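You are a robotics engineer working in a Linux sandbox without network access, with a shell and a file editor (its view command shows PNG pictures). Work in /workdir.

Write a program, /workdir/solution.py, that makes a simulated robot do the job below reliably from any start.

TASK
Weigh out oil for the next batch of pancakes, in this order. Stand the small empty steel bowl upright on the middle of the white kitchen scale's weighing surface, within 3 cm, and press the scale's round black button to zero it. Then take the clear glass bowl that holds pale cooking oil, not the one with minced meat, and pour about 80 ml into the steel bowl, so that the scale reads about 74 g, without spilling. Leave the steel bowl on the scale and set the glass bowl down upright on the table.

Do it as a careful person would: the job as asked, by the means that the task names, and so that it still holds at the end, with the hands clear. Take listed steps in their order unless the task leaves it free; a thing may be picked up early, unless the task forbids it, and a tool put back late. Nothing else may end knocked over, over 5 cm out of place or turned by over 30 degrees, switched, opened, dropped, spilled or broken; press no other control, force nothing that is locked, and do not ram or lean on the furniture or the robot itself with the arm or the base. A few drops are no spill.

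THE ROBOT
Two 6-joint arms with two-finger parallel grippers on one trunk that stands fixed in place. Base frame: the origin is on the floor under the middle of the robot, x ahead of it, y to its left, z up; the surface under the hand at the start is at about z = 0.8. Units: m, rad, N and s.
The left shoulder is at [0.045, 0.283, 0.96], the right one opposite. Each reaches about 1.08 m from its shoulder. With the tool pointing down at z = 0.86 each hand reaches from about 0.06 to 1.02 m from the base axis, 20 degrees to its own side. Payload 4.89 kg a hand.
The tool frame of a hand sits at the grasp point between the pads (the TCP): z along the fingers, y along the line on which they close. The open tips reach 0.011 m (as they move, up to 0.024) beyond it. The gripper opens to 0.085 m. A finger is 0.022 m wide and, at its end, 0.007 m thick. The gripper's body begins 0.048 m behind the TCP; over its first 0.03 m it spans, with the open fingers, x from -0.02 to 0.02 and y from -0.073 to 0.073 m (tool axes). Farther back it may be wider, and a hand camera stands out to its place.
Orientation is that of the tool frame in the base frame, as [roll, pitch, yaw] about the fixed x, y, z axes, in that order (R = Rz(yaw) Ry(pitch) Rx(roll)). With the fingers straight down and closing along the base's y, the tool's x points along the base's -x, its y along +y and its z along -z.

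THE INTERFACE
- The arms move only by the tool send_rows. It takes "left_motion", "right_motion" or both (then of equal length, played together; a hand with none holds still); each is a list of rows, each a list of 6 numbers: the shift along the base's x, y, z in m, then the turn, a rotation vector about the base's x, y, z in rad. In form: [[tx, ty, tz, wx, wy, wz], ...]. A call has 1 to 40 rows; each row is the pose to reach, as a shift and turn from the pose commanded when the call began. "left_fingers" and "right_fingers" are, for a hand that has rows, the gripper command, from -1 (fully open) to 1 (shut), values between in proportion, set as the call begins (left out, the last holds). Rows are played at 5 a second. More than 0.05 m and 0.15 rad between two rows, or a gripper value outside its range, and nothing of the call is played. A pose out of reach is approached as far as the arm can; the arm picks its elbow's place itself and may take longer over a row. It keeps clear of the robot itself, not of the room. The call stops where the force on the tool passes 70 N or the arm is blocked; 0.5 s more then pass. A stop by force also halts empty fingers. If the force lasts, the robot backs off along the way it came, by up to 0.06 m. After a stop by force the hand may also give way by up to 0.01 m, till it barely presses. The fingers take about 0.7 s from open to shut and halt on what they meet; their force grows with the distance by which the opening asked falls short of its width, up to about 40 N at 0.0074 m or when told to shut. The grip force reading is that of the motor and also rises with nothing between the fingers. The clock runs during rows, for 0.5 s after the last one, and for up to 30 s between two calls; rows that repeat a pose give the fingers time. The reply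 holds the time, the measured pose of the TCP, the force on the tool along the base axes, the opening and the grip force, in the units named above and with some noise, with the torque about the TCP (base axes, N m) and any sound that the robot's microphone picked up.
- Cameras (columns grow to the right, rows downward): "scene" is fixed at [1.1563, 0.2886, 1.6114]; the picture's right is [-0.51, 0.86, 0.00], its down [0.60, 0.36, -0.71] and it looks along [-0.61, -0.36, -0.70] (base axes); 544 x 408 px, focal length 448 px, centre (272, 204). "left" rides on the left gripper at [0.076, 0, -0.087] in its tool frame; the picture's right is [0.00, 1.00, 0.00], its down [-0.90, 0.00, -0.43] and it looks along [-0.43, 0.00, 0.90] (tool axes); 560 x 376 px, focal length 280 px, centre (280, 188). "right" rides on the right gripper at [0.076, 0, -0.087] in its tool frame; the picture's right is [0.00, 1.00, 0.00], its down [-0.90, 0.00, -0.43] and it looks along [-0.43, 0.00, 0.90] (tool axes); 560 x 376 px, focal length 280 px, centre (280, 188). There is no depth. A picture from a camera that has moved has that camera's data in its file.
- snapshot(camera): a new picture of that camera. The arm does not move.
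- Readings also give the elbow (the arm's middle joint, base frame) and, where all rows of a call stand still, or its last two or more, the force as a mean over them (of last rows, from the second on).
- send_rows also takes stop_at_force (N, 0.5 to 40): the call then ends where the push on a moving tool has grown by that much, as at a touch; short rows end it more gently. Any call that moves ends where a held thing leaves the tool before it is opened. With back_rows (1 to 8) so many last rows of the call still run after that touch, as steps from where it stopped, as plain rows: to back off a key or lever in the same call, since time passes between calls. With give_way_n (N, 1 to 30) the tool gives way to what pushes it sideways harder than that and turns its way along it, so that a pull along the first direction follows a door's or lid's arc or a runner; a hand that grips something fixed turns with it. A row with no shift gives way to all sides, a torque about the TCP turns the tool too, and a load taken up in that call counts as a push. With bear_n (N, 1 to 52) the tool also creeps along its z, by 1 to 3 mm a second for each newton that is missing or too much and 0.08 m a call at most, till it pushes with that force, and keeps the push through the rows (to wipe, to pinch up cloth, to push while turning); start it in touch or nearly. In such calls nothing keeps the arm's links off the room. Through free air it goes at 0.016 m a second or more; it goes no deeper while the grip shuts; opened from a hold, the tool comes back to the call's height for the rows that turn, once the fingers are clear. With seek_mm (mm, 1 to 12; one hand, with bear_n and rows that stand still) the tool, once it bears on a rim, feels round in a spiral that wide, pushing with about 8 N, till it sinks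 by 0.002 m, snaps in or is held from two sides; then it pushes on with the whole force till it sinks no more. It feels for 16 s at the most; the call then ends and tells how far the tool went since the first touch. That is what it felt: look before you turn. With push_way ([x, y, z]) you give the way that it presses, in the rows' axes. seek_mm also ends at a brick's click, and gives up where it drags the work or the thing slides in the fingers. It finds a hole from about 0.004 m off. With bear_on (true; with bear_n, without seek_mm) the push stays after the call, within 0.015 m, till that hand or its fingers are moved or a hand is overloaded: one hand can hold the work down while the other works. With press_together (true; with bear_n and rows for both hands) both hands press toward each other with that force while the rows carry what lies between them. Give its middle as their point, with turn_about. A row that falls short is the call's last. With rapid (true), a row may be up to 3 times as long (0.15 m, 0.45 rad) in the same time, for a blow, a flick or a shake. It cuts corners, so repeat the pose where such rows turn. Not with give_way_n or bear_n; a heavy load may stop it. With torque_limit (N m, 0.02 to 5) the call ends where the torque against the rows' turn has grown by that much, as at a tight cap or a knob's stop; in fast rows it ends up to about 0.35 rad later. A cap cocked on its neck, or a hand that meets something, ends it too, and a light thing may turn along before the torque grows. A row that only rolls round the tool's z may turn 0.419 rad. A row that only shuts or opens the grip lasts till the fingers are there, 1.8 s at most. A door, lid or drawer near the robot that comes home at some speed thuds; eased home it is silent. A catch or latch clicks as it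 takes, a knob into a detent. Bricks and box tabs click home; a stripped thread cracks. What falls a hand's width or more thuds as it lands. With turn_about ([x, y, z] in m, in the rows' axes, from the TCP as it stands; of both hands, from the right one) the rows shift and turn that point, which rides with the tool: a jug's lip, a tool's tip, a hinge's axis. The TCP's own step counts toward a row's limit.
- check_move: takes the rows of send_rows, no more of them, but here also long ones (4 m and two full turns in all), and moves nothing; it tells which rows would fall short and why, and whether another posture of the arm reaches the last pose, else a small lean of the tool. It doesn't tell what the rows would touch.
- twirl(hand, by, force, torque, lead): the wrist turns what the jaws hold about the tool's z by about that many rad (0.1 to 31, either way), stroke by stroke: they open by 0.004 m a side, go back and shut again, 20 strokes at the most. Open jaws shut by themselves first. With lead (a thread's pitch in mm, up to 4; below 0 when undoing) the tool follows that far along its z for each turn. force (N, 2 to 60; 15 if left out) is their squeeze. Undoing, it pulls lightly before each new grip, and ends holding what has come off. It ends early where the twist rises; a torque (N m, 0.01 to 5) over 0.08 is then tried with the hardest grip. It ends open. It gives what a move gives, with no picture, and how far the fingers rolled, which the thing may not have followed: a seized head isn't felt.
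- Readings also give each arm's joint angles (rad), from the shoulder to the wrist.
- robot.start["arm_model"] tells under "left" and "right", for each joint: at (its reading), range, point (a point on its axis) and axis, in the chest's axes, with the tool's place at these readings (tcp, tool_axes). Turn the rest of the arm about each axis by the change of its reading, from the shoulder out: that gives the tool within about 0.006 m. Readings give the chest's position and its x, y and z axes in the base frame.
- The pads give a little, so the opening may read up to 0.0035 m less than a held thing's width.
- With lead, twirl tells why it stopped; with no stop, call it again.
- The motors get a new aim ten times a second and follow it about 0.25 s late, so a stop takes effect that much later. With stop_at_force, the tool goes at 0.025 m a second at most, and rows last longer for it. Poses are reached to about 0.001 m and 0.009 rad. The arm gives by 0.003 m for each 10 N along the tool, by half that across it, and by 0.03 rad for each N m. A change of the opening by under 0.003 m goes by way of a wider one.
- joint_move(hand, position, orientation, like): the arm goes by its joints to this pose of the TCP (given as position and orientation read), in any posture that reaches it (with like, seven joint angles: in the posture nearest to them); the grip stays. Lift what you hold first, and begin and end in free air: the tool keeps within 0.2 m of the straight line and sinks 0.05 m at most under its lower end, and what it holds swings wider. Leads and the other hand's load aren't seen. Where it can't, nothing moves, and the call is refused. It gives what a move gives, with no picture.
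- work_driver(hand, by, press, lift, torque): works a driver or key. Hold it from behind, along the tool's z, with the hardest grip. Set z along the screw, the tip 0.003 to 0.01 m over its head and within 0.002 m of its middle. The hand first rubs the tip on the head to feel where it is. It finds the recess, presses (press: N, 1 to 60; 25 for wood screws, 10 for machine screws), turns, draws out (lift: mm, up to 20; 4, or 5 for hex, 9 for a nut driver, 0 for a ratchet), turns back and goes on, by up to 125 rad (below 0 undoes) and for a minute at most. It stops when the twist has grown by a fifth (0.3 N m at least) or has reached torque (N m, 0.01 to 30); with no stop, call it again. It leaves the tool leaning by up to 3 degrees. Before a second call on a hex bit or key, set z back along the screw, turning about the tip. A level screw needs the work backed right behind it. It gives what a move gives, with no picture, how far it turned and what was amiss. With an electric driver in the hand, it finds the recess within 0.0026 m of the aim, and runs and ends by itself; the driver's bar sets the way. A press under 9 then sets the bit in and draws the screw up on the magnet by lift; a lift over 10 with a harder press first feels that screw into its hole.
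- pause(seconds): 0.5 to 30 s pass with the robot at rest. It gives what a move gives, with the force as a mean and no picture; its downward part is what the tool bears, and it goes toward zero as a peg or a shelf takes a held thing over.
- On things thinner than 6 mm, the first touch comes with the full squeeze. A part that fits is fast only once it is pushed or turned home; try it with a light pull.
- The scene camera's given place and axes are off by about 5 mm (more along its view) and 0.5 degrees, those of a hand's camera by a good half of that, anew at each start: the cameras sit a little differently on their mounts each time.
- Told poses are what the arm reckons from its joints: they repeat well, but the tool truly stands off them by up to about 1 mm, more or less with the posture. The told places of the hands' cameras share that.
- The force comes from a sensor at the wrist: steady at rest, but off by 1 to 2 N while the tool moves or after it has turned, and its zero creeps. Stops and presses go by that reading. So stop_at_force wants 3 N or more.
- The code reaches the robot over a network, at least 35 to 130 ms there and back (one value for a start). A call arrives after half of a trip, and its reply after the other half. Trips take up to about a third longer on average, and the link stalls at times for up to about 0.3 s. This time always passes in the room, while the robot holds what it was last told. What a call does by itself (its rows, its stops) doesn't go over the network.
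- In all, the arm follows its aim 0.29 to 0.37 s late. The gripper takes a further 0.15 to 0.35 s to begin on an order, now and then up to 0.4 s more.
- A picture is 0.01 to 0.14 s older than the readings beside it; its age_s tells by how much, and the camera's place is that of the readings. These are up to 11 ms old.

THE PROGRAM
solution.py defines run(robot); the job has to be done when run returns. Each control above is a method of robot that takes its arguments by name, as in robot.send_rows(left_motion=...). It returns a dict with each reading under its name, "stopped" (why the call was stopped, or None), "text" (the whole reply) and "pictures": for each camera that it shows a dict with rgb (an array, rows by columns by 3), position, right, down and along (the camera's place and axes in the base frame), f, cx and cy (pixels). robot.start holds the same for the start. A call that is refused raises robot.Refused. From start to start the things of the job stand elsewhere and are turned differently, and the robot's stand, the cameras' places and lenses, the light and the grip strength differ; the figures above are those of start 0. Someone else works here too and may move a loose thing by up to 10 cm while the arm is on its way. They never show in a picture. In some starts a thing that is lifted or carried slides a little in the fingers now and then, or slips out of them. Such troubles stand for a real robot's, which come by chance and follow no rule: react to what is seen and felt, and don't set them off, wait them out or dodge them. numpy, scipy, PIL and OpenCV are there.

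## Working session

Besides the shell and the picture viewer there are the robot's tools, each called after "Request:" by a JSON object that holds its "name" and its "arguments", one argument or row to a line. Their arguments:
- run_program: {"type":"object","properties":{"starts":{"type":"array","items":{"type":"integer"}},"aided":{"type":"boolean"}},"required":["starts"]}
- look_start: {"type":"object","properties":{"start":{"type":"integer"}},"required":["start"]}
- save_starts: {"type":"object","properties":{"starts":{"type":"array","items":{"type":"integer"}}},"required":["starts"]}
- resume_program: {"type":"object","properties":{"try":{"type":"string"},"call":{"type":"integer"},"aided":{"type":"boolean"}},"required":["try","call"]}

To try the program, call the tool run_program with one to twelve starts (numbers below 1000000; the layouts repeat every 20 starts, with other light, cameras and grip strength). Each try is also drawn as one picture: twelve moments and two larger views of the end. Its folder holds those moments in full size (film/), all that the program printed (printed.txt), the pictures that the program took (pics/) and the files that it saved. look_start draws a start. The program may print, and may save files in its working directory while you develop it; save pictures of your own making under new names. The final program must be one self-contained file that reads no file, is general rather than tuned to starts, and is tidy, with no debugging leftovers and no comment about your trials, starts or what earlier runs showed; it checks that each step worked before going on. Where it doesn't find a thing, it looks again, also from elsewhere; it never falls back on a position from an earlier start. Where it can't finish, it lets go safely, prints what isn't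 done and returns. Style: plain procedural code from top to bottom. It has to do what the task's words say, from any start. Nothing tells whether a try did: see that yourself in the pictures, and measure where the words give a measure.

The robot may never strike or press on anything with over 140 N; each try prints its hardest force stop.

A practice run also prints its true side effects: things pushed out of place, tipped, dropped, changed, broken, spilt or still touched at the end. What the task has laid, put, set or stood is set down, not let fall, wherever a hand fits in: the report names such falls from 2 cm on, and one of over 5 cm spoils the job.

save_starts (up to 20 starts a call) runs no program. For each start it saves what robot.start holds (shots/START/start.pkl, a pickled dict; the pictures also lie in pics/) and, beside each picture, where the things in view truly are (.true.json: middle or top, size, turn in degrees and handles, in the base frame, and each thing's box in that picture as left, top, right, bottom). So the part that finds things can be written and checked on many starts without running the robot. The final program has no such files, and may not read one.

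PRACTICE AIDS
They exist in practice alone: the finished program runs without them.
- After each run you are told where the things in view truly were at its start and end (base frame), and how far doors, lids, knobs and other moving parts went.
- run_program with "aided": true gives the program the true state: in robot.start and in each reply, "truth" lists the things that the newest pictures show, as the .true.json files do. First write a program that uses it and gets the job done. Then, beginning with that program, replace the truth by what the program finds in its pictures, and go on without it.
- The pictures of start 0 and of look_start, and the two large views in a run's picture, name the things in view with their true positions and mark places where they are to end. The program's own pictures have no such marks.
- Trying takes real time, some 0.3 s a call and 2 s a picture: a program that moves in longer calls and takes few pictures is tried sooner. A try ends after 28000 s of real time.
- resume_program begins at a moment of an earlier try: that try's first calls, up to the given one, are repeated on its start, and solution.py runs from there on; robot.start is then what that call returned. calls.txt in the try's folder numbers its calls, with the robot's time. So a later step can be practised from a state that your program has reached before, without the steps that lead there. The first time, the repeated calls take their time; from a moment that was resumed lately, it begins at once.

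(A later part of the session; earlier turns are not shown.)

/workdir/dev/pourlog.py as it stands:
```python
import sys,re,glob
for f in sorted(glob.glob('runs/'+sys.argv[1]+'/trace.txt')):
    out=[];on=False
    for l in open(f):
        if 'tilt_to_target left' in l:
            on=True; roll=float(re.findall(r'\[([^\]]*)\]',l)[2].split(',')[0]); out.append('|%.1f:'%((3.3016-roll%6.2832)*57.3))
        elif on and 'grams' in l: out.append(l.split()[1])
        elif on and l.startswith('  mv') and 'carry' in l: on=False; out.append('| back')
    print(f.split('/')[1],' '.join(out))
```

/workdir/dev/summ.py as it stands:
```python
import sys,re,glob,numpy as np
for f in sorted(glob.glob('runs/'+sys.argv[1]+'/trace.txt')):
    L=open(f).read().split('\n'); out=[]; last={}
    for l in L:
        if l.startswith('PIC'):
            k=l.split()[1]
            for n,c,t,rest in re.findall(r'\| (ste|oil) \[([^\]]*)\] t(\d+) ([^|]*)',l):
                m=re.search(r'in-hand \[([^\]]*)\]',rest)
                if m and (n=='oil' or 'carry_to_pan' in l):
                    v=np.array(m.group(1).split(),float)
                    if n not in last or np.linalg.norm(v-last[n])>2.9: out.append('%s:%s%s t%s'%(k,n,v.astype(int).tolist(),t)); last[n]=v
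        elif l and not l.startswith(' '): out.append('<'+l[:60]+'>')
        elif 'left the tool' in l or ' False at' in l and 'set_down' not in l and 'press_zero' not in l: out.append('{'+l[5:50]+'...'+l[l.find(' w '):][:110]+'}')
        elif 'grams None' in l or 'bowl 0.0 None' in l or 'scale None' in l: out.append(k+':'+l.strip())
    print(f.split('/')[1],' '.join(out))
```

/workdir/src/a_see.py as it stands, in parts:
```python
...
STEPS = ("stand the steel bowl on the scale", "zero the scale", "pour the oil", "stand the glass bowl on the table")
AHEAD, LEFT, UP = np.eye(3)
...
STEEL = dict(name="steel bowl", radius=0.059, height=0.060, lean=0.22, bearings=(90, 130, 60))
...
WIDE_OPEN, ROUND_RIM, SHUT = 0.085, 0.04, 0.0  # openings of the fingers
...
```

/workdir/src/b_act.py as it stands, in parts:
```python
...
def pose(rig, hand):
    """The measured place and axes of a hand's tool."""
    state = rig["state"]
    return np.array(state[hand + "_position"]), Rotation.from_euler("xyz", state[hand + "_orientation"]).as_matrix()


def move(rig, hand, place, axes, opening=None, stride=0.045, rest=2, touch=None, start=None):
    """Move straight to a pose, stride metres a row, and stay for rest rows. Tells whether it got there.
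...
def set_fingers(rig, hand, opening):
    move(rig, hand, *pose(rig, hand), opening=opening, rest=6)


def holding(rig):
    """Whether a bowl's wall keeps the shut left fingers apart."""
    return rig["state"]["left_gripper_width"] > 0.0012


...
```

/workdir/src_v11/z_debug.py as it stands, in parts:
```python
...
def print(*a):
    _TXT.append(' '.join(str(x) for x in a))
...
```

```bash
cd /workdir && cat > src/y_inject.py <<'EOF'


# ---- development: forced branches
_CASES = {0.5088: 'slid', 0.4883: 'second', 0.6067: 'fail_steel', 0.585: 'fail_glass', 0.5286: 'drop_steel', 0.5139: 'drop_glass',
          0.4748: 'offcentre', 0.6003: 'nopress', 0.5053: 'drop_steel_carry', 0.5196: 'drop_glass_high'}
_CASE = [None]
def _once(name):
    if _CASE[0] == name:
        _CASE[0] = None
        print('FORCED', name)
        return True
_has_slid0, _check_scale0, _carry_to_pan0, _pinch0, _press_zero0, _carry0, _run0 = has_slid, check_scale, carry_to_pan, pinch, press_zero, carry, run
def has_slid(rig, grasp):
    r = _has_slid0(rig, grasp)
    if _once('fail_glass'): raise RuntimeError('forced')
    return True if _once('slid') else r
def check_scale(rig):
    ok, g = _check_scale0(rig)
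    if rig['grasp'] and g and g > 38 and _once('second'): return ok, None
    return ok, g
def carry_to_pan(rig, grasp):
    p = _carry_to_pan0(rig, grasp)
    if _once('fail_steel'): raise RuntimeError('forced')
    if p is not None and _once('offcentre'):
        p = p + [0.02, 0.02, 0]
        _carry0(rig, [(p + 0.025 * UP, grasp['axes'])], 0.02)
    return p
def pinch(rig, bowl, rim, bearing, wary):
    r = _pinch0(rig, bowl, rim, bearing, wary)
    if r and _once('drop_steel' if bowl is STEEL else 'drop_glass'):
        set_fingers(rig, 'left', 0.012); move(rig, 'left', pose(rig, 'left')[0] + 0.03 * UP, pose(rig, 'left')[1]); set_fingers(rig, 'left', SHUT)
        return holding(rig)
    return r
def press_zero(rig):
    return True if _once('nopress') else _press_zero0(rig)
def carry(rig, poses, stride):
    if (len(poses) == 3 and _once('drop_steel_carry')) or (len(poses) == 2 and rig['undone'] == STEPS[2:] and _once('drop_glass_high')):
        _carry0(rig, poses[:1], stride)
        set_fingers(rig, 'left', 0.02); set_fingers(rig, 'left', SHUT)
    return _carry0(rig, poses, stride)
def run(robot):
    _CASE[0] = _CASES.get(robot.start['left_position'][0])
    print('CASE', _CASE[0])
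    _run0(robot)
EOF
cat src/a_see.py src/b_act.py src/y_inject.py src/z_debug.py > solution.py && python -c "import solution"
```

```text
(no output)
```

Request:
{"name": "run_program", "arguments": {
  "starts": [0,3,6,9,10,12,13,14,19],
  "aided": true
}}

```text
start 0: the program ran to its end; ended at 298 s after 137 calls; force stops 0; side effects: none; picture: runs/012_start0/film.png
truly, at the start (base frame, m): steel bowl middle [0.495, 0.3, 0.83], turned -83.0 degrees; kitchen scale pan top [0.558, 0.0, 0.818], turned -90.0 degrees; kitchen scale tare button middle [0.454, -0.055, 0.819], slid to -0.0 (shut 0.0, open 0.002); oil bowl middle [0.751, 0.115, 0.831], turned -93.0 degrees; front steel table top [0.843, -0.3, 0.8], turned -90.0 degrees; egg middle [0.708, 0.338, 0.824], turned -103.0 degrees; folded pancake middle [0.745, -0.168, 0.827]; kitchen scale middle [0.54, 0.0, 0.809], turned -90.0 degrees; egg tray middle [0.705, 0.365, 0.811], turned -90.0 degrees; egg middle [0.708, 0.408, 0.824], turned -103.0 degrees; folded pancake middle [0.753, -0.11, 0.825]; mint leaf middle [0.793, -0.174, 0.834], turned 167.0 degrees; mint leaf middle [0.805, -0.208, 0.829], turned -14.0 degrees; herb leaf middle [0.809, -0.212, 0.828], turned -83.0 degrees; rice bowl middle [0.715, -0.43, 0.827], turned -90.0 degrees
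truly, at the end (base frame, m): steel bowl middle [0.558, 0.002, 0.848], turned -84.0 degrees; kitchen scale pan top [0.558, 0.0, 0.818], turned -90.0 degrees; kitchen scale tare button middle [0.454, -0.055, 0.819], slid to -0.0 (shut 0.0, open 0.002); oil bowl middle [0.757, 0.117, 0.831], turned -87.0 degrees; wooden pestle middle [0.938, 0.166, 0.934], turned -126.0 degrees; egg middle [0.708, 0.338, 0.824], turned -103.0 degrees; egg tray middle [0.705, 0.365, 0.811], turned -90.0 degrees; wooden mortar middle [0.969, 0.133, 0.855], turned -90.0 degrees; turmeric jar lid middle [0.957, 0.024, 0.876], turned -76.0 degrees; kitchen scale middle [0.54, 0.0, 0.809], turned -90.0 degrees; egg middle [0.708, 0.408, 0.824], turned -103.0 degrees; pork bowl middle [0.909, 0.302, 0.828], turned -90.0 degrees; folded pancake middle [0.79, -0.086, 0.824]; folded pancake middle [0.854, -0.073, 0.827]; folded pancake middle [0.753, -0.11, 0.825]; turmeric jar middle [0.957, 0.024, 0.841], turned -76.0 degrees
truly, parts that move: kitchen scale tare button slides from 0 (shut) to 2 (open) mm: -0 at the start, -0 to 1.6 on the way, -0 at the end
CASE slid
FORCED slid
The oil bowl has slid in the fingers; putting it back for a new grip.
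Done: the scale reads 79 g.

start 3: the program ran to its end; ended at 290 s after 135 calls; force stops 0; side effects: none; picture: runs/012_start3/film.png
truly, at the start (base frame, m): steel bowl middle [0.41, 0.29, 0.83], turned -174.0 degrees; kitchen scale pan top [0.508, 0.05, 0.818], turned -90.0 degrees; kitchen scale tare button middle [0.404, -0.005, 0.819], slid to -0.0 (shut 0.0, open 0.002); oil bowl middle [0.789, 0.129, 0.831], turned -90.0 degrees; front steel table top [0.794, -0.25, 0.8], turned -90.0 degrees; folded pancake middle [0.695, -0.118, 0.827]; folded pancake middle [0.703, -0.06, 0.825]; mint leaf middle [0.743, -0.124, 0.834], turned 167.0 degrees; egg middle [0.658, 0.388, 0.824], turned -103.0 degrees; mint leaf middle [0.755, -0.158, 0.829], turned -14.0 degrees; herb leaf middle [0.759, -0.162, 0.828], turned -83.0 degrees; kitchen scale middle [0.49, 0.05, 0.809], turned -90.0 degrees; folded pancake middle [0.74, -0.035, 0.824]; speckled plate middle [0.737, -0.08, 0.813], turned -90.0 degrees; perilla leaf middle [0.782, -0.136, 0.828], turned -17.0 degrees; herb leaf middle [0.782, -0.163, 0.829], turned -49.0 degrees
truly, at the end (base frame, m): steel bowl middle [0.509, 0.051, 0.848], turned -174.0 degrees; kitchen scale pan top [0.508, 0.05, 0.818], turned -90.0 degrees; kitchen scale tare button middle [0.404, -0.005, 0.819], slid to -0.0 (shut 0.0, open 0.002); oil bowl middle [0.798, 0.132, 0.831], turned -83.0 degrees; wooden pestle middle [0.889, 0.216, 0.934], turned -126.0 degrees; turmeric jar lid middle [0.907, 0.074, 0.876], turned -76.0 degrees; wooden mortar middle [0.92, 0.183, 0.855], turned -90.0 degrees; turmeric jar middle [0.907, 0.074, 0.841], turned -76.0 degrees; folded pancake middle [0.804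, -0.023, 0.827]; pork bowl middle [0.859, 0.352, 0.828], turned -90.0 degrees; folded pancake middle [0.74, -0.035, 0.824]; salt jar lid middle [1.009, 0.135, 0.876], turned -48.0 degrees; egg middle [0.658, 0.388, 0.824], turned -103.0 degrees; folded pancake middle [0.703, -0.06, 0.825]; salt jar middle [1.009, 0.135, 0.841], turned -48.0 degrees; egg tray middle [0.655, 0.415, 0.811], turned -90.0 degrees
truly, parts that move: kitchen scale tare button slides from 0 (shut) to 2 (open) mm: -0 at the start, -0 to 1.5 on the way, -0 at the end
CASE second
FORCED second
Done: the scale reads 73 g.

start 6: the program ran to its end; ended at 45 s after 22 calls; force stops 0; side effects: none; picture: runs/012_start6/film.png
truly, at the start (base frame, m): steel bowl middle [0.499, 0.313, 0.83], turned 81.0 degrees; kitchen scale pan top [0.508, -0.05, 0.818], turned -90.0 degrees; kitchen scale tare button middle [0.404, -0.105, 0.819], slid to -0.0 (shut 0.0, open 0.002); oil bowl middle [0.789, 0.029, 0.831], turned -90.0 degrees; front steel table top [0.793, -0.35, 0.8], turned -90.0 degrees; egg middle [0.658, 0.358, 0.824], turned -103.0 degrees; egg middle [0.658, 0.288, 0.824], turned -103.0 degrees; egg tray middle [0.655, 0.315, 0.811], turned -90.0 degrees; folded pancake middle [0.695, -0.218, 0.827]; kitchen scale middle [0.49, -0.05, 0.809], turned -90.0 degrees; folded pancake middle [0.703, -0.16, 0.825]; mint leaf middle [0.743, -0.224, 0.834], turned 167.0 degrees; folded pancake middle [0.74, -0.136, 0.824]; mint leaf middle [0.755, -0.258, 0.829], turned -14.0 degrees; speckled plate middle [0.737, -0.18, 0.813], turned -90.0 degrees; side plate middle [0.715, 0.525, 0.822], turned -88.0 degrees
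truly, at the end (base frame, m): steel bowl middle [0.497, 0.314, 0.83], turned 78.0 degrees; kitchen scale pan top [0.508, -0.05, 0.818], turned -90.0 degrees; kitchen scale tare button middle [0.404, -0.105, 0.819], slid to -0.0 (shut 0.0, open 0.002); oil bowl middle [0.789, 0.029, 0.831], turned -90.0 degrees; egg middle [0.658, 0.358, 0.824], turned -103.0 degrees; egg middle [0.658, 0.288, 0.824], turned -103.0 degrees; egg tray middle [0.655, 0.315, 0.811], turned -90.0 degrees; side plate middle [0.715, 0.525, 0.822], turned -88.0 degrees; side plate middle [0.715, 0.525, 0.816], turned -69.0 degrees; kitchen scale middle [0.49, -0.05, 0.809], turned -90.0 degrees; side plate middle [0.715, 0.525, 0.81], turned -113.0 degrees; folded pancake middle [0.695, -0.218, 0.827]; folded pancake middle [0.703, -0.16, 0.825]; folded pancake middle [0.74, -0.136, 0.824]; speckled plate middle [0.737, -0.18, 0.813], turned -90.0 degrees; herb leaf middle [0.759, -0.262, 0.828], turned -83.0 degrees
truly, parts that move: kitchen scale tare button slides from 0 (shut) to 2 (open) mm: -0 at the start, -0 to -0 on the way, -0 at the end
CASE fail_steel
FORCED fail_steel
Stopped because forced. Not done: stand the steel bowl on the scale; zero the scale; pour the oil; stand the glass bowl on the table.

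start 9: the program ran to its end; ended at 109 s after 56 calls; force stops 0; side effects: none; picture: runs/012_start9/film.png
truly, at the start (base frame, m): steel bowl middle [0.45, 0.365, 0.83], turned 136.0 degrees; kitchen scale pan top [0.508, 0.0, 0.818], turned -90.0 degrees; oil bowl middle [0.687, 0.105, 0.831], turned -92.0 degrees; folded pancake middle [0.695, -0.168, 0.827]; folded pancake middle [0.703, -0.11, 0.825]; kitchen scale middle [0.49, 0.0, 0.809], turned -90.0 degrees; mint leaf middle [0.743, -0.174, 0.834], turned 167.0 degrees; folded pancake middle [0.74, -0.086, 0.824]; speckled plate middle [0.737, -0.13, 0.813], turned -90.0 degrees; egg middle [0.658, 0.338, 0.824], turned -103.0 degrees; mint leaf middle [0.755, -0.208, 0.829], turned -14.0 degrees; herb leaf middle [0.759, -0.212, 0.828], turned -83.0 degrees; egg middle [0.658, 0.408, 0.824], turned -103.0 degrees; perilla leaf middle [0.782, -0.186, 0.828], turned -17.0 degrees; perilla leaf middle [0.78, -0.155, 0.824], turned 37.0 degrees; egg tray middle [0.655, 0.365, 0.811], turned -90.0 degrees
truly, at the end (base frame, m): steel bowl middle [0.509, 0.004, 0.848], turned 136.0 degrees; kitchen scale pan top [0.508, 0.0, 0.818], turned -90.0 degrees; kitchen scale tare button middle [0.404, -0.055, 0.819], slid to -0.0 (shut 0.0, open 0.002); oil bowl middle [0.693, 0.108, 0.831], turned -85.0 degrees; front steel table top [0.793, -0.3, 0.8], turned -90.0 degrees; wooden pestle middle [0.888, 0.166, 0.934], turned -126.0 degrees; egg middle [0.658, 0.338, 0.824], turned -103.0 degrees; kitchen scale middle [0.49, 0.0, 0.809], turned -90.0 degrees; egg tray middle [0.655, 0.365, 0.811], turned -90.0 degrees; wooden mortar middle [0.919, 0.133, 0.855], turned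 -90.0 degrees; turmeric jar lid middle [0.907, 0.024, 0.876], turned -76.0 degrees; folded pancake middle [0.74, -0.086, 0.824]; egg middle [0.658, 0.408, 0.824], turned -103.0 degrees; pork bowl middle [0.859, 0.302, 0.828], turned -90.0 degrees; folded pancake middle [0.703, -0.11, 0.825]; folded pancake middle [0.804, -0.073, 0.827]
truly, parts that move: kitchen scale tare button slides from 0 (shut) to 2 (open) mm: -0 at the start, -0 to 1.5 on the way, -0 at the end
CASE fail_glass
FORCED fail_glass
Stopped because forced. Not done: pour the oil; stand the glass bowl on the table.

start 10: the program ran to its end; ended at 270 s after 136 calls; force stops 0; side effects: none; picture: runs/012_start10/film.png
truly, at the start (base frame, m): steel bowl middle [0.422, 0.209, 0.83], turned 60.0 degrees; kitchen scale pan top [0.508, -0.05, 0.818], turned -90.0 degrees; kitchen scale tare button middle [0.404, -0.105, 0.819], slid to -0.0 (shut 0.0, open 0.002); oil bowl middle [0.789, 0.029, 0.831], turned -90.0 degrees; front steel table top [0.793, -0.35, 0.8], turned -90.0 degrees; egg middle [0.658, 0.288, 0.824], turned -103.0 degrees; egg tray middle [0.655, 0.315, 0.811], turned -90.0 degrees; egg middle [0.658, 0.358, 0.824], turned -103.0 degrees; folded pancake middle [0.695, -0.218, 0.827]; kitchen scale middle [0.49, -0.05, 0.809], turned -90.0 degrees; folded pancake middle [0.703, -0.16, 0.825]; mint leaf middle [0.743, -0.224, 0.834], turned 167.0 degrees; folded pancake middle [0.74, -0.136, 0.824]; speckled plate middle [0.737, -0.18, 0.813], turned -90.0 degrees; mint leaf middle [0.755, -0.258, 0.829], turned -14.0 degrees; herb leaf middle [0.759, -0.262, 0.828], turned -83.0 degrees
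truly, at the end (base frame, m): steel bowl middle [0.51, -0.049, 0.848], turned 61.0 degrees; kitchen scale pan top [0.508, -0.05, 0.818], turned -90.0 degrees; kitchen scale tare button middle [0.404, -0.105, 0.819], slid to -0.0 (shut 0.0, open 0.002); oil bowl middle [0.792, 0.03, 0.831], turned -87.0 degrees; front steel table top [0.793, -0.35, 0.8], turned -90.0 degrees; wooden pestle middle [0.888, 0.116, 0.934], turned -126.0 degrees; turmeric jar lid middle [0.907, -0.026, 0.876], turned -76.0 degrees; wooden mortar middle [0.919, 0.083, 0.855], turned -90.0 degrees; turmeric jar middle [0.907, -0.026, 0.841], turned -76.0 degrees; folded pancake middle [0.804, -0.123, 0.827]; folded pancake middle [0.74, -0.136, 0.824]; pork bowl middle [0.859, 0.252, 0.828], turned -90.0 degrees; salt jar lid middle [1.009, 0.035, 0.876], turned -48.0 degrees; egg middle [0.658, 0.288, 0.824], turned -103.0 degrees; folded pancake middle [0.703, -0.16, 0.825]; salt jar middle [1.009, 0.035, 0.841], turned -48.0 degrees
truly, parts that move: kitchen scale tare button slides from 0 (shut) to 2 (open) mm: -0 at the start, -0 to 1.5 on the way, -0 at the end
CASE drop_steel
FORCED drop_steel
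The steel bowl is not in the hand; looking again.
The steel bowl is not in the hand; looking again.
Done: the scale reads 75 g.

start 12: the program ran to its end; ended at 302 s after 149 calls; force stops 0; side effects: none; picture: runs/012_start12/film.png
truly, at the start (base frame, m): steel bowl middle [0.515, 0.382, 0.83], turned 29.0 degrees; kitchen scale pan top [0.558, -0.05, 0.818], turned -90.0 degrees; kitchen scale tare button middle [0.454, -0.105, 0.819], slid to -0.0 (shut 0.0, open 0.002); oil bowl middle [0.839, 0.029, 0.831], turned -90.0 degrees; front steel table top [0.844, -0.35, 0.8], turned -90.0 degrees; kitchen scale middle [0.54, -0.05, 0.809], turned -90.0 degrees; folded pancake middle [0.745, -0.218, 0.827]; folded pancake middle [0.753, -0.16, 0.825]; folded pancake middle [0.79, -0.135, 0.824]; mint leaf middle [0.793, -0.224, 0.834], turned 167.0 degrees; speckled plate middle [0.787, -0.18, 0.813], turned -90.0 degrees; egg middle [0.708, 0.288, 0.824], turned -103.0 degrees; mint leaf middle [0.805, -0.258, 0.829], turned -14.0 degrees; herb leaf middle [0.809, -0.262, 0.828], turned -83.0 degrees; perilla leaf middle [0.83, -0.205, 0.824], turned 37.0 degrees; perilla leaf middle [0.832, -0.236, 0.828], turned -17.0 degrees
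truly, at the end (base frame, m): steel bowl middle [0.559, -0.052, 0.848], turned 29.0 degrees; kitchen scale pan top [0.558, -0.05, 0.818], turned -90.0 degrees; kitchen scale tare button middle [0.454, -0.105, 0.819], slid to -0.0 (shut 0.0, open 0.002); oil bowl middle [0.85, 0.029, 0.831], turned -84.0 degrees; front steel table top [0.844, -0.35, 0.8], turned -90.0 degrees; wooden pestle middle [0.939, 0.116, 0.934], turned -125.0 degrees; turmeric jar lid middle [0.957, -0.026, 0.876], turned -76.0 degrees; wooden mortar middle [0.971, 0.083, 0.855], turned -89.0 degrees; turmeric jar middle [0.957, -0.026, 0.841], turned -76.0 degrees; folded pancake middle [0.854, -0.123, 0.827]; pork bowl middle [0.909, 0.252, 0.828], turned -90.0 degrees; salt jar lid middle [1.059, 0.035, 0.876], turned -48.0 degrees; folded pancake middle [0.79, -0.135, 0.824]; egg middle [0.708, 0.288, 0.824], turned -103.0 degrees; folded pancake middle [0.753, -0.16, 0.825]; salt jar middle [1.059, 0.035, 0.841], turned -48.0 degrees
truly, parts that move: kitchen scale tare button slides from 0 (shut) to 2 (open) mm: -0 at the start, -0 to 1.5 on the way, -0 at the end
CASE drop_glass
The steel bowl is not in the hand; looking again.
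FORCED drop_glass
The oil bowl is not in the hand; looking again.
The oil bowl has slid in the fingers; putting it back for a new grip.
Done: the scale reads 75 g.

start 13: the program ran to its end; ended at 265 s after 126 calls; force stops 0; side effects: none; picture: runs/012_start13/film.png
truly, at the start (base frame, m): steel bowl middle [0.467, 0.376, 0.83], turned -82.0 degrees; kitchen scale pan top [0.508, 0.0, 0.818], turned -90.0 degrees; kitchen scale tare button middle [0.404, -0.055, 0.819], slid to -0.0 (shut 0.0, open 0.002); oil bowl middle [0.789, 0.079, 0.831], turned -90.0 degrees; front steel table top [0.793, -0.3, 0.8], turned -90.0 degrees; folded pancake middle [0.695, -0.168, 0.827]; folded pancake middle [0.703, -0.11, 0.825]; kitchen scale middle [0.49, 0.0, 0.809], turned -90.0 degrees; mint leaf middle [0.743, -0.174, 0.834], turned 167.0 degrees; mint leaf middle [0.755, -0.208, 0.829], turned -14.0 degrees; folded pancake middle [0.74, -0.086, 0.824]; herb leaf middle [0.759, -0.212, 0.828], turned -83.0 degrees; speckled plate middle [0.737, -0.13, 0.813], turned -90.0 degrees; perilla leaf middle [0.782, -0.186, 0.828], turned -17.0 degrees; herb leaf middle [0.781, -0.214, 0.829], turned -49.0 degrees; perilla leaf middle [0.78, -0.155, 0.824], turned 37.0 degrees
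truly, at the end (base frame, m): steel bowl middle [0.511, 0.0, 0.848], turned -77.0 degrees; kitchen scale pan top [0.508, 0.0, 0.818], turned -90.0 degrees; kitchen scale tare button middle [0.404, -0.055, 0.819], slid to -0.0 (shut 0.0, open 0.002); oil bowl middle [0.793, 0.082, 0.831], turned -86.0 degrees; wooden pestle middle [0.888, 0.166, 0.934], turned -126.0 degrees; turmeric jar lid middle [0.907, 0.024, 0.876], turned -76.0 degrees; wooden mortar middle [0.919, 0.133, 0.855], turned -90.0 degrees; turmeric jar middle [0.907, 0.024, 0.841], turned -76.0 degrees; folded pancake middle [0.804, -0.073, 0.827]; folded pancake middle [0.74, -0.086, 0.824]; pork bowl middle [0.859, 0.302, 0.828], turned -90.0 degrees; salt jar lid middle [1.009, 0.085, 0.876], turned -48.0 degrees; egg middle [0.658, 0.338, 0.824], turned -103.0 degrees; folded pancake middle [0.703, -0.11, 0.825]; salt jar middle [1.009, 0.085, 0.841], turned -48.0 degrees; speckled plate middle [0.737, -0.13, 0.813], turned -90.0 degrees
truly, parts that move: kitchen scale tare button slides from 0 (shut) to 2 (open) mm: -0 at the start, -0 to 1.6 on the way, -0 at the end
CASE offcentre
FORCED offcentre
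The steel bowl is not on the middle of the pan; taking it again.
Done: the scale reads 73 g.

start 14: the program ran to its end; ended at 230 s after 110 calls; force stops 0; side effects: none; picture: runs/012_start14/film.png
truly, at the start (base frame, m): steel bowl middle [0.435, 0.432, 0.83], turned 83.0 degrees; kitchen scale pan top [0.508, 0.0, 0.818], turned -90.0 degrees; kitchen scale tare button middle [0.404, -0.055, 0.819], slid to -0.0 (shut 0.0, open 0.002); oil bowl middle [0.789, 0.079, 0.831], turned -90.0 degrees; egg middle [0.658, 0.338, 0.824], turned -103.0 degrees; kitchen scale middle [0.49, 0.0, 0.809], turned -90.0 degrees; egg middle [0.658, 0.408, 0.824], turned -103.0 degrees; folded pancake middle [0.703, -0.11, 0.825]; folded pancake middle [0.695, -0.168, 0.827]; egg tray middle [0.655, 0.365, 0.811], turned -90.0 degrees; folded pancake middle [0.74, -0.086, 0.824]; mint leaf middle [0.743, -0.174, 0.834], turned 167.0 degrees; speckled plate middle [0.737, -0.13, 0.813], turned -90.0 degrees; mint leaf middle [0.755, -0.208, 0.829], turned -14.0 degrees; herb leaf middle [0.759, -0.212, 0.828], turned -83.0 degrees; perilla leaf middle [0.78, -0.155, 0.824], turned 37.0 degrees
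truly, at the end (base frame, m): steel bowl middle [0.511, -0.001, 0.848], turned 84.0 degrees; kitchen scale pan top [0.508, 0.0, 0.818], turned -90.0 degrees; kitchen scale tare button middle [0.404, -0.055, 0.819], slid to -0.0 (shut 0.0, open 0.002); oil bowl middle [0.794, 0.08, 0.831], turned -86.0 degrees; wooden pestle middle [0.888, 0.166, 0.934], turned -126.0 degrees; turmeric jar lid middle [0.907, 0.024, 0.876], turned -76.0 degrees; wooden mortar middle [0.919, 0.133, 0.855], turned -90.0 degrees; turmeric jar middle [0.907, 0.024, 0.841], turned -76.0 degrees; folded pancake middle [0.804, -0.073, 0.827]; folded pancake middle [0.74, -0.086, 0.824]; pork bowl middle [0.859, 0.302, 0.828], turned -90.0 degrees; salt jar lid middle [1.009, 0.085, 0.876], turned -48.0 degrees; egg middle [0.658, 0.338, 0.824], turned -103.0 degrees; folded pancake middle [0.703, -0.11, 0.825]; salt jar middle [1.009, 0.085, 0.841], turned -48.0 degrees; speckled plate middle [0.737, -0.13, 0.813], turned -90.0 degrees
truly, parts that move: kitchen scale tare button slides from 0 (shut) to 2 (open) mm: -0 at the start, -0 to 1.6 on the way, -0 at the end
CASE nopress
FORCED nopress
Done: the scale reads 73 g.

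start 19: the program ran to its end; ended at 324 s after 160 calls; force stops 0; side effects: none; picture: runs/012_start19/film.png
truly, at the start (base frame, m): steel bowl middle [0.524, 0.275, 0.83], turned 165.0 degrees; kitchen scale pan top [0.508, 0.0, 0.818], turned -90.0 degrees; kitchen scale tare button middle [0.404, -0.055, 0.819], slid to -0.0 (shut 0.0, open 0.002); oil bowl middle [0.705, 0.126, 0.831], turned 91.0 degrees; front steel table top [0.793, -0.3, 0.8], turned -90.0 degrees; folded pancake middle [0.695, -0.168, 0.827]; mint leaf middle [0.743, -0.174, 0.834], turned 167.0 degrees; folded pancake middle [0.703, -0.11, 0.825]; mint leaf middle [0.755, -0.208, 0.829], turned -14.0 degrees; herb leaf middle [0.759, -0.212, 0.828], turned -83.0 degrees; herb leaf middle [0.781, -0.214, 0.829], turned -49.0 degrees; perilla leaf middle [0.782, -0.186, 0.828], turned -17.0 degrees; speckled plate middle [0.737, -0.13, 0.813], turned -90.0 degrees; folded pancake middle [0.74, -0.086, 0.824]; perilla leaf middle [0.78, -0.155, 0.824], turned 37.0 degrees; herb leaf middle [0.8, -0.171, 0.826], turned -28.0 degrees
truly, at the end (base frame, m): steel bowl middle [0.509, 0.0, 0.848], turned 169.0 degrees; kitchen scale pan top [0.508, 0.0, 0.818], turned -90.0 degrees; kitchen scale tare button middle [0.404, -0.055, 0.819], slid to -0.0 (shut 0.0, open 0.002); oil bowl middle [0.709, 0.129, 0.831], turned 97.0 degrees; wooden pestle middle [0.888, 0.166, 0.934], turned -126.0 degrees; egg middle [0.658, 0.338, 0.824], turned -103.0 degrees; egg tray middle [0.655, 0.365, 0.811], turned -90.0 degrees; egg middle [0.658, 0.408, 0.824], turned -103.0 degrees; wooden mortar middle [0.919, 0.133, 0.855], turned -90.0 degrees; pork bowl middle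 [0.859, 0.302, 0.828], turned -90.0 degrees; turmeric jar lid middle [0.907, 0.024, 0.876], turned -76.0 degrees; kitchen scale middle [0.49, 0.0, 0.809], turned -90.0 degrees; folded pancake middle [0.74, -0.086, 0.824]; folded pancake middle [0.804, -0.073, 0.827]; turmeric jar middle [0.907, 0.024, 0.841], turned -76.0 degrees; folded pancake middle [0.703, -0.11, 0.825]
truly, parts that move: kitchen scale tare button slides from 0 (shut) to 2 (open) mm: -0 at the start, -0 to 1.5 on the way, -0 at the end
CASE drop_steel_carry
The steel bowl is not in the hand; looking again.
FORCED drop_steel_carry
The steel bowl is not on the middle of the pan; taking it again.
The oil bowl has left the hand; looking for it.
Done: the scale reads 75 g.
```

```bash
cd /workdir && python dev/pourlog.py '012_*'; python dev/summ.py '012_*' | cut -c1-260 | head -80
```

```text
012_start0 |24.0: 0 |26.4: 0 |29.0: 0 |31.6: 0 |34.0: 3 |36.5: 25 |39.2: 47 51 53 53 |40.5: 59 62 62 |41.3: 65 66 66 |42.0: 68 69 69 |42.1: 69 |42.4: 70 70 |42.8: 70 |43.1: 72 72 |43.5: 79 | back
012_start10 |23.8: 0 |26.2: 0 |28.5: 0 |31.1: 0 |33.7: 2 |36.2: 22 |38.5: 44 45 45 |40.8: 58 62 64 66 67 67 |41.3: 67 |41.7: 69 69 |42.0: 70 70 |42.3: 71 71 |42.4: 72 72 |42.7: 72 |43.1: 74 | back
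012_start12 |23.7: 0 |26.4: 0 |28.9: 0 |31.1: 0 |33.8: 0 |36.1: 22 |38.9: 43 45 43 |40.8: 57 62 64 66 66 |41.5: 66 |41.9: 67 67 |42.7: 70 70 |42.7: 70 |42.9: 74 | back
012_start13 |23.9: 0 |26.3: 0 |28.9: 0 |31.4: 0 |33.8: 3 |36.5: 25 |39.0: 48 49 49 |40.6: 56 59 61 61 |41.6: 66 67 67 |42.1: 70 70 |42.1: 72 72 |42.4: 72 |42.7: 73 | back
012_start14 |23.8: 0 |26.3: 0 |29.1: 0 |31.5: 0 |33.9: 8 |36.3: 26 |38.7: 46 50 51 51 |40.5: 58 61 61 |41.4: 65 67 67 |41.9: 70 71 71 |42.1: 72 72 |42.3: 72 |42.5: 73 | back
012_start19 |23.5: 0 |26.4: 0 |28.9: 0 |31.3: 0 |33.8: 3 |36.1: 22 |38.8: 44 49 50 52 52 |40.4: 55 58 60 61 61 |41.3: 66 68 70 70 |41.5: 71 71 |41.7: 71 |42.0: 71 |42.1: 71 |42.4: 72 72 |42.8: 74 | back
012_start3 |23.9: 0 |26.4: 0 |29.1: 0 |31.4: 0 |34.1: 12 |36.5: 31 |39.2: 50 | back |35.2: 49 |37.1: 49 |38.7: 49 |40.5: 56 60 62 62 |41.3: 65 65 |41.7: 68 70 72 72 |42.2: 72 |42.4: 73 | back
012_start6 
012_start9 
012_start0 <CASE slid> 5:ste[-1, -50, 35] t1 17:oil[-2, -62, 33] t0 <FORCED slid> <The oil bowl has slid in the fingers; putting it back for a > <Done: the scale reads 79 g.>
012_start10 <CASE drop_steel> <FORCED drop_steel> <The steel bowl is not in the hand; looking again.> <The steel bowl is not in the hand; looking again.> 11:ste[-1, -51, 35] t0 23:oil[-3, -62, 34] t0 <Done: the scale reads 75 g.>
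012_start12 <CASE drop_glass> <The steel bowl is not in the hand; looking again.> 8:ste[2, -52, 36] t0 <FORCED drop_glass> <The oil bowl is not in the hand; looking again.> 22:oil bowl 0.0 None 23:oil[-1, -62, 49] t0 <The oil bowl has slid in the fingers; putt
012_start13 <CASE offcentre> 5:ste[-2, -50, 36] t0 <FORCED offcentre> <The steel bowl is not on the middle of the pan; taking it ag> 22:oil[-3, -62, 34] t0 <Done: the scale reads 73 g.>
012_start14 <CASE nopress> 5:ste[0, -50, 36] t0 <FORCED nopress> 18:oil[-3, -62, 33] t0 <Done: the scale reads 73 g.>
012_start19 <CASE drop_steel_carry> <The steel bowl is not in the hand; looking again.> <FORCED drop_steel_carry> 8:steel bowl 0.0 None <The steel bowl is not on the middle of the pan; taking it ag> 13:ste[0, -51, 36] t0 19:scale None {carry>carry left [0.659,
012_start3 <CASE second> 5:ste[1, -51, 36] t0 16:oil bowl 0.0 None 17:oil[-4, -62, 33] t0 <FORCED second> 31:oil bowl 0.0 None 32:oil[0, -62, 33] t0 <Done: the scale reads 73 g.>
012_start6 <CASE fail_steel> 5:ste[1, -50, 39] t0 <FORCED fail_steel> <Stopped because forced. Not done: stand the steel bowl on th>
012_start9 <CASE fail_glass> 5:ste[1, -51, 36] t0 17:oil[-4, -62, 33] t0 <FORCED fail_glass> <Stopped because forced. Not done: pour the oil; stand the gl>
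```

```bash
cd /workdir && grep -n -A400 'FORCED slid' runs/012_start0/trace.txt | cut -c1-250 | sed -n 1,140p
```

```text
82:FORCED slid
83-The oil bowl has slid in the fingers; putting it back for a new grip.
84-  mv carry>carry left [0.705, 0.162, 0.955] True at [0.7048, 0.1619, 0.954] [-2.981, 0.0, -2.358] F [0.5, -0.2, -4.5] T [0.18, 0.25, -0.01] w 0.0052  
85-  mv carry>carry left [0.705, 0.162, 0.885] True at [0.7053, 0.1618, 0.8854] [-2.979, 0.002, -2.36] F [0.0, -1.1, -4.7] T [0.31, 0.18, 0.01] w 0.0052  
86-  mv pour>put_back>set_down left [0.705, 0.162, 0.83] False at [0.7056, 0.1615, 0.8547] [-2.986, 0.0, -2.349] F [0.7, 0.1, -2.0] T [0.06, 0.18, 0.01] w 0.0052 stopped in row 13 (left hand): the force on the tool changed by as much as was asked; th
87-  mv set_down>withdraw>set_fingers left [0.706, 0.162, 0.855] True at [0.7056, 0.1615, 0.8547] [-2.986, 0.0, -2.349] F [-0.1, 0.7, -0.6] T [-0.11, -0.02, -0.01] w 0.04  
88-  mv put_back>set_down>withdraw left [0.7, 0.167, 0.904] True at [0.6994, 0.167, 0.9041] [-2.986, 0.0, -2.349] F [0.4, 0.6, 0.1] T [-0.09, 0.07, -0.03] w 0.04  
89-  mv put_back>set_down>withdraw left [0.706, 0.162, 1.043] True at [0.7063, 0.1614, 1.0432] [-2.986, 0.0, -2.349] F [0.2, 0.5, 0.2] T [-0.08, 0.03, -0.02] w 0.04  
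90-  mv pour>hover_over left [0.705, 0.162, 1.04] True at [0.7052, 0.1618, 1.0401] [-2.986, 0.0, -2.358] F [0.2, 0.4, 0.0] T [-0.05, 0.03, -0.01] w 0.04  
91-PIC 18 pour>hover_over left t 108.3  | ste [0.558, 0.002, 0.848] t0 y-84.0 | oil [0.754, 0.116, 0.831] t0 y-90.0
92-      oil bowl 1.29 [0.757, 0.115, 0.861]
93-PIC 19 check_scale>check_scale>look_at_scale right t 108.3  | ste [0.558, 0.002, 0.848] t0 y-84.0 | oil [0.754, 0.116, 0.831] t0 y-90.0
94-      scale ([0.558, -0.001, 0.818], -0.007)
95-      steel bowl 0.6 [0.556, 0.0, 0.878]
96-      grams 0
97-  mv pick_up>search_bowl>aim left [0.701, 0.191, 1.198] True at [0.7012, 0.191, 1.1979] [-3.056, 0.065, 3.126] F [0.7, 2.1, 2.5] T [-0.23, 0.07, -0.04] w 0.0852  
98-PIC 20 pour>pick_up>search_bowl left t 112.7  | ste [0.558, 0.002, 0.848] t0 y-84.0 | oil [0.754, 0.116, 0.831] t0 y-90.0
99-      oil bowl 0.65 [0.749, 0.115, 0.861]
100-  mv pour>pick_up>hover_over left [0.702, 0.163, 1.04] True at [0.7021, 0.1631, 1.0399] [-2.976, 0.003, -2.359] F [-0.5, 0.5, 0.0] T [-0.08, -0.07, 0.0] w 0.0396  
101-PIC 21 pour>pick_up>hover_over left t 116.4  | ste [0.558, 0.002, 0.848] t0 y-84.0 | oil [0.754, 0.116, 0.831] t0 y-90.0
102-      oil bowl 1.31 [0.755, 0.114, 0.861]
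103-  mv pick_up>pinch>pinch left [0.702, 0.167, 0.904] True at [0.7021, 0.1668, 0.9045] [-2.981, -0.002, -2.351] F [-0.1, 0.8, -0.6] T [-0.12, -0.03, 0.0] w 0.0396  
104-PIC 22 pick_up>pinch>pinch left t 119.6  | ste [0.558, 0.002, 0.848] t0 y-84.0 | oil [0.754, 0.116, 0.831] t0 y-90.0
105-      oil bowl 1.29 [0.751, 0.114, 0.861]
106-  mv pick_up>pinch>pinch left [0.708, 0.162, 0.855] True at [0.7083, 0.1618, 0.8554] [-2.983, -0.002, -2.36] F [-0.2, 0.0, 0.1] T [0.0, -0.01, -0.01] w 0.0396  
107-PIC 23 pick_up>pinch>pinch left t 123.8  | ste [0.558, 0.002, 0.848] t0 y-84.0 | oil [0.754, 0.116, 0.831] t0 y-90.0
108-      oil bowl 0.96 [0.75, 0.115, 0.861]
109-  mv pinch>pinch>set_fingers left [0.708, 0.162, 0.855] True at [0.7083, 0.1616, 0.8553] [-2.99, 0.0, -2.361] F [-0.4, 0.0, 0.2] T [0.04, 0.02, -0.05] w 0.0044  
110-  mv pick_up>pinch>pinch left [0.708, 0.162, 0.867] True at [0.7077, 0.1621, 0.8668] [-2.979, 0.002, -2.352] F [0.0, -1.1, -4.1] T [0.32, 0.2, 0.0] w 0.0044  
111-  mv carry>carry left [0.708, 0.162, 0.955] True at [0.7081, 0.1615, 0.9547] [-2.979, 0.0, -2.362] F [0.8, -0.4, -4.0] T [0.22, 0.32, -0.02] w 0.0044  
112-  mv carry>carry left [0.558, 0.145, 0.954] True at [0.5585, 0.1453, 0.9542] [-2.985, 0.002, -3.138] F [1.8, 0.5, -1.8] T [0.27, 0.22, -0.06] w 0.0044  
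113-PIC 24 pour>has_slid>has_slid left t 136.1  | ste [0.558, 0.002, 0.848] t0 y-84.0 | oil [0.561, 0.079, 0.93] t0 y-133.0 in-hand [ -2. -62.  34.]
114-PIC 25 check_scale>check_scale>look_at_scale right t 136.1  | ste [0.558, 0.002, 0.848] t0 y-84.0 | oil [0.561, 0.079, 0.93] t0 y-133.0 in-hand [ -2. -62.  34.]
115-      scale ([0.558, -0.001, 0.818], -0.007)
116-      steel bowl 0.43 [0.556, -0.001, 0.878]
117-      grams 0
118-  mv pour>tilt_to_target left [0.558, 0.136, 0.994] True at [0.5587, 0.1355, 0.9939] [2.882, 0.0, -3.138] F [1.1, 1.0, -0.6] T [0.0, 0.15, -0.01] w 0.0044  
119-PIC 26 check_scale>check_scale>look_at_scale right t 144.5  | ste [0.558, 0.002, 0.848] t0 y-84.0 | oil [0.562, 0.085, 0.945] t24 y-135.0 in-hand [ -3. -61.  34.]
120-      scale ([0.558, -0.001, 0.818], -0.007)
121-      steel bowl 0.54 [0.556, -0.0, 0.878]
122-      grams 0
123-  mv pour>tilt_to_target left [0.558, 0.134, 0.998] True at [0.5581, 0.1334, 0.9981] [2.841, 0.0, -3.136] F [0.8, 1.3, -0.3] T [-0.07, 0.09, -0.02] w 0.0044  
124-PIC 27 check_scale>check_scale>look_at_scale right t 149.9  | ste [0.558, 0.002, 0.848] t0 y-84.0 | oil [0.561, 0.084, 0.947] t26 y-136.0 in-hand [ -3. -62.  34.]
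125-      scale ([0.558, -0.001, 0.818], -0.007)
126-      steel bowl 0.53 [0.556, 0.0, 0.878]
127-      grams 0
128-  mv pour>tilt_to_target left [0.558, 0.131, 1.001] True at [0.5586, 0.1311, 1.0015] [2.796, 0.0, -3.138] F [2.2, 1.3, -0.4] T [-0.08, 0.28, 0.04] w 0.0044  
129-PIC 28 check_scale>check_scale>look_at_scale right t 155.3  | ste [0.558, 0.002, 0.848] t0 y-84.0 | oil [0.561, 0.084, 0.949] t29 y-136.0 in-hand [ -2. -62.  33.]
130-      scale ([0.558, -0.001, 0.818], -0.007)
131-      steel bowl 0.54 [0.556, 0.0, 0.878]
132-      grams 0
133-  mv pour>tilt_to_target left [0.558, 0.128, 1.005] True at [0.5582, 0.1281, 1.005] [2.75, 0.004, -3.138] F [2.2, 1.1, -0.4] T [-0.08, 0.29, 0.06] w 0.0044  
134-PIC 29 check_scale>check_scale>look_at_scale right t 160.9  | ste [0.558, 0.002, 0.848] t0 y-84.0 | oil [0.561, 0.084, 0.95] t31 y-137.0 in-hand [ -2. -62.  34.]
135-      scale ([0.558, -0.001, 0.818], -0.007)
136-      steel bowl 0.55 [0.556, 0.0, 0.878]
137-      grams 0
138-  mv pour>tilt_to_target left [0.558, 0.125, 1.008] True at [0.5582, 0.1251, 1.0084] [2.709, 0.002, -3.138] F [2.2, 1.3, -0.5] T [-0.13, 0.27, 0.07] w 0.0044  
139-PIC 30 check_scale>check_scale>look_at_scale right t 166.4  | ste [0.558, 0.002, 0.848] t0 y-84.0 | oil [0.561, 0.083, 0.952] t34 y-138.0 in-hand [ -3. -62.  34.]
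140-      scale ([0.558, -0.001, 0.818], -0.007)
141-      steel bowl 0.55 [0.556, -0.0, 0.878]
142-      grams 3
143-  mv pour>tilt_to_target left [0.558, 0.122, 1.011] True at [0.558, 0.122, 1.0109] [2.664, 0.004, -3.138] F [1.5, 0.2, -0.3] T [-0.01, 0.19, 0.04] w 0.0044  
144-PIC 31 check_scale>check_scale>look_at_scale right t 171.7  | ste [0.558, 0.002, 0.848] t0 y-84.0 | oil [0.561, 0.083, 0.952] t36 y-139.0 in-hand [ -3. -62.  34.]
145-      scale ([0.558, -0.001, 0.818], -0.007)
146-      steel bowl 0.65 [0.557, -0.0, 0.878]
147-      grams 25
148-  mv pour>tilt_to_target left [0.558, 0.119, 1.013] True at [0.5585, 0.1187, 1.0138] [2.618, -0.001, -3.138] F [1.0, 0.9, 0.5] T [-0.2, 0.11, -0.01] w 0.0044  
149-PIC 32 check_scale>check_scale>look_at_scale right t 177.2  | ste [0.558, 0.002, 0.848] t0 y-84.0 | oil [0.561, 0.082, 0.954] t39 y-140.0 in-hand [ -2. -62.  33.]
150-      scale ([0.558, -0.001, 0.818], -0.007)
151-      steel bowl 0.65 [0.557, -0.0, 0.878]
152-      grams 47
153-PIC 33 check_scale>check_scale>look_at_scale right t 181.6  | ste [0.558, 0.002, 0.848] t0 y-84.0 | oil [0.561, 0.082, 0.954] t39 y-140.0 in-hand [ -2. -62.  34.]
154-      scale ([0.558, -0.001, 0.818], -0.007)
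155-      steel bowl 0.65 [0.557, -0.0, 0.878]
156-      grams 51
157-PIC 34 check_scale>check_scale>look_at_scale right t 185.8  | ste [0.558, 0.002, 0.848] t0 y-84.0 | oil [0.561, 0.082, 0.954] t39 y-140.0 in-hand [ -2. -62.  34.]
158-      scale ([0.558, -0.001, 0.818], -0.007)
159-      steel bowl 0.66 [0.557, -0.0, 0.878]
160-      grams 53
161-PIC 35 check_scale>check_scale>look_at_scale right t 190.0  | ste [0.558, 0.002, 0.848] t0 y-84.0 | oil [0.561, 0.082, 0.954] t39 y-140.0 in-hand [ -2. -62.  34.]
162-      scale ([0.558, -0.001, 0.818], -0.007)
163-      steel bowl 0.62 [0.556, -0.0, 0.878]
164-      grams 53
165-  mv pour>tilt_to_target left [0.558, 0.117, 1.015] True at [0.5588, 0.1168, 1.015] [2.595, 0.002, -3.138] F [2.3, 0.7, 1.1] T [-0.23, 0.27, 0.09] w 0.0044  
166-PIC 36 check_scale>check_scale>look_at_scale right t 195.3  | ste [0.558, 0.002, 0.848] t0 y-84.0 | oil [0.561, 0.081, 0.954] t40 y-140.0 in-hand [ -2. -62.  34.]
167-      scale ([0.558, -0.001, 0.818], -0.007)
168-      steel bowl 0.65 [0.557, -0.0, 0.878]
169-      grams 59
170-PIC 37 check_scale>check_scale>look_at_scale right t 199.6  | ste [0.558, 0.002, 0.848] t0 y-84.0 | oil [0.561, 0.081, 0.954] t40 y-140.0 in-hand [ -2. -62.  34.]
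171-      scale ([0.558, -0.001, 0.818], -0.007)
172-      steel bowl 0.63 [0.556, 0.0, 0.878]
173-      grams 62
174-PIC 38 check_scale>check_scale>look_at_scale right t 204.0  | ste [0.558, 0.002, 0.848] t0 y-84.0 | oil [0.561, 0.081, 0.954] t40 y-140.0 in-hand [ -2. -62.  34.]
175-      scale ([0.558, -0.001, 0.818], -0.007)
176-      steel bowl 0.63 [0.556, -0.0, 0.878]
177-      grams 62
178-  mv pour>tilt_to_target left [0.558, 0.115, 1.016] True at [0.5583, 0.1154, 1.0161] [2.58, 0.003, -3.138] F [2.0, 1.8, 0.7] T [-0.33, 0.23, 0.07] w 0.0044  
179-PIC 39 check_scale>check_scale>look_at_scale right t 209.4  | ste [0.558, 0.002, 0.848] t0 y-84.0 | oil [0.561, 0.081, 0.955] t41 y-140.0 in-hand [ -2. -62.  33.]
180-      scale ([0.558, -0.001, 0.818], -0.007)
181-      steel bowl 0.64 [0.557, 0.0, 0.878]
182-      grams 65
183-PIC 40 check_scale>check_scale>look_at_scale right t 213.8  | ste [0.558, 0.002, 0.848] t0 y-84.0 | oil [0.561, 0.081, 0.955] t41 y-140.0 in-hand [ -2. -62.  33.]
184-      scale ([0.558, -0.001, 0.818], -0.007)
185-      steel bowl 0.63 [0.556, 0.0, 0.878]
186-      grams 66
187-PIC 41 check_scale>check_scale>look_at_scale right t 218.2  | ste [0.558, 0.002, 0.848] t0 y-84.0 | oil [0.561, 0.081, 0.955] t41 y-140.0 in-hand [ -2. -62.  33.]
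188-      scale ([0.558, -0.001, 0.818], -0.007)
189-      steel bowl 0.64 [0.556, -0.0, 0.878]
190-      grams 66
191-  mv pour>tilt_to_target left [0.558, 0.115, 1.016] True at [0.5583, 0.1146, 1.0167] [2.569, -0.002, -3.138] F [2.2, 1.5, 0.6] T [-0.31, 0.26, 0.1] w 0.0044  
192-PIC 42 check_scale>check_scale>look_at_scale right t 223.7  | ste [0.558, 0.002, 0.848] t0 y-84.0 | oil [0.561, 0.081, 0.955] t42 y-141.0 in-hand [ -3. -62.  34.]
193-      scale ([0.558, -0.001, 0.818], -0.007)
194-      steel bowl 0.63 [0.557, -0.0, 0.878]
195-      grams 68
196-PIC 43 check_scale>check_scale>look_at_scale right t 228.1  | ste [0.558, 0.002, 0.848] t0 y-84.0 | oil [0.561, 0.081, 0.955] t42 y-141.0 in-hand [ -3. -62.  34.]
197-      scale ([0.558, -0.001, 0.818], -0.007)
198-      steel bowl 0.63 [0.556, 0.0, 0.878]
199-      grams 69
200-PIC 44 check_scale>check_scale>look_at_scale right t 232.6  | ste [0.558, 0.002, 0.848] t0 y-84.0 | oil [0.561, 0.081, 0.955] t42 y-141.0 in-hand [ -3. -62.  34.]
201-      scale ([0.558, -0.001, 0.818], -0.007)
202-      steel bowl 0.63 [0.556, -0.0, 0.878]
203-      grams 69
204-  mv pour>tilt_to_target left [0.558, 0.114, 1.017] True at [0.5589, 0.1139, 1.0168] [2.566, -0.002, -3.138] F [1.6, 2.1, 1.0] T [-0.4, 0.19, 0.04] w 0.0044  
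205-PIC 45 check_scale>check_scale>look_at_scale right t 237.8  | ste [0.558, 0.002, 0.848] t0 y-84.0 | oil [0.561, 0.081, 0.955] t42 y-141.0 in-hand [ -2. -61.  34.]
206-      scale ([0.558, -0.001, 0.818], -0.007)
207-      steel bowl 0.64 [0.556, 0.0, 0.878]
208-      grams 69
209-  mv pour>tilt_to_target left [0.558, 0.113, 1.017] True at [0.5588, 0.1136, 1.0172] [2.561, -0.002, -3.138] F [1.6, 1.9, 0.7] T [-0.35, 0.18, 0.05] w 0.0044  
210-PIC 46 check_scale>check_scale>look_at_scale right t 243.2  | ste [0.558, 0.002, 0.848] t0 y-84.0 | oil [0.561, 0.08, 0.955] t42 y-141.0 in-hand [ -2. -62.  34.]
211-      scale ([0.558, -0.001, 0.818], -0.007)
212-      steel bowl 0.63 [0.556, -0.0, 0.878]
213-      grams 70
214-PIC 47 check_scale>check_scale>look_at_scale right t 247.5  | ste [0.558, 0.002, 0.848] t0 y-84.0 | oil [0.561, 0.08, 0.955] t42 y-141.0 in-hand [ -2. -62.  34.]
215-      scale ([0.558, -0.001, 0.818], -0.007)
216-      steel bowl 0.62 [0.556, 0.0, 0.878]
217-      grams 70
218-  mv pour>tilt_to_target left [0.558, 0.113, 1.017] True at [0.5588, 0.113, 1.0176] [2.554, -0.002, -3.138] F [2.2, 1.5, 1.5] T [-0.38, 0.26, 0.1] w 0.0044  
219-PIC 48 check_scale>check_scale>look_at_scale right t 252.9  | ste [0.558, 0.002, 0.848] t0 y-84.0 | oil [0.561, 0.08, 0.955] t42 y-141.0 in-hand [ -2. -62.  34.]
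220-      scale ([0.558, -0.001, 0.818], -0.007)
221-      steel bowl 0.63 [0.556, -0.0, 0.878]
```

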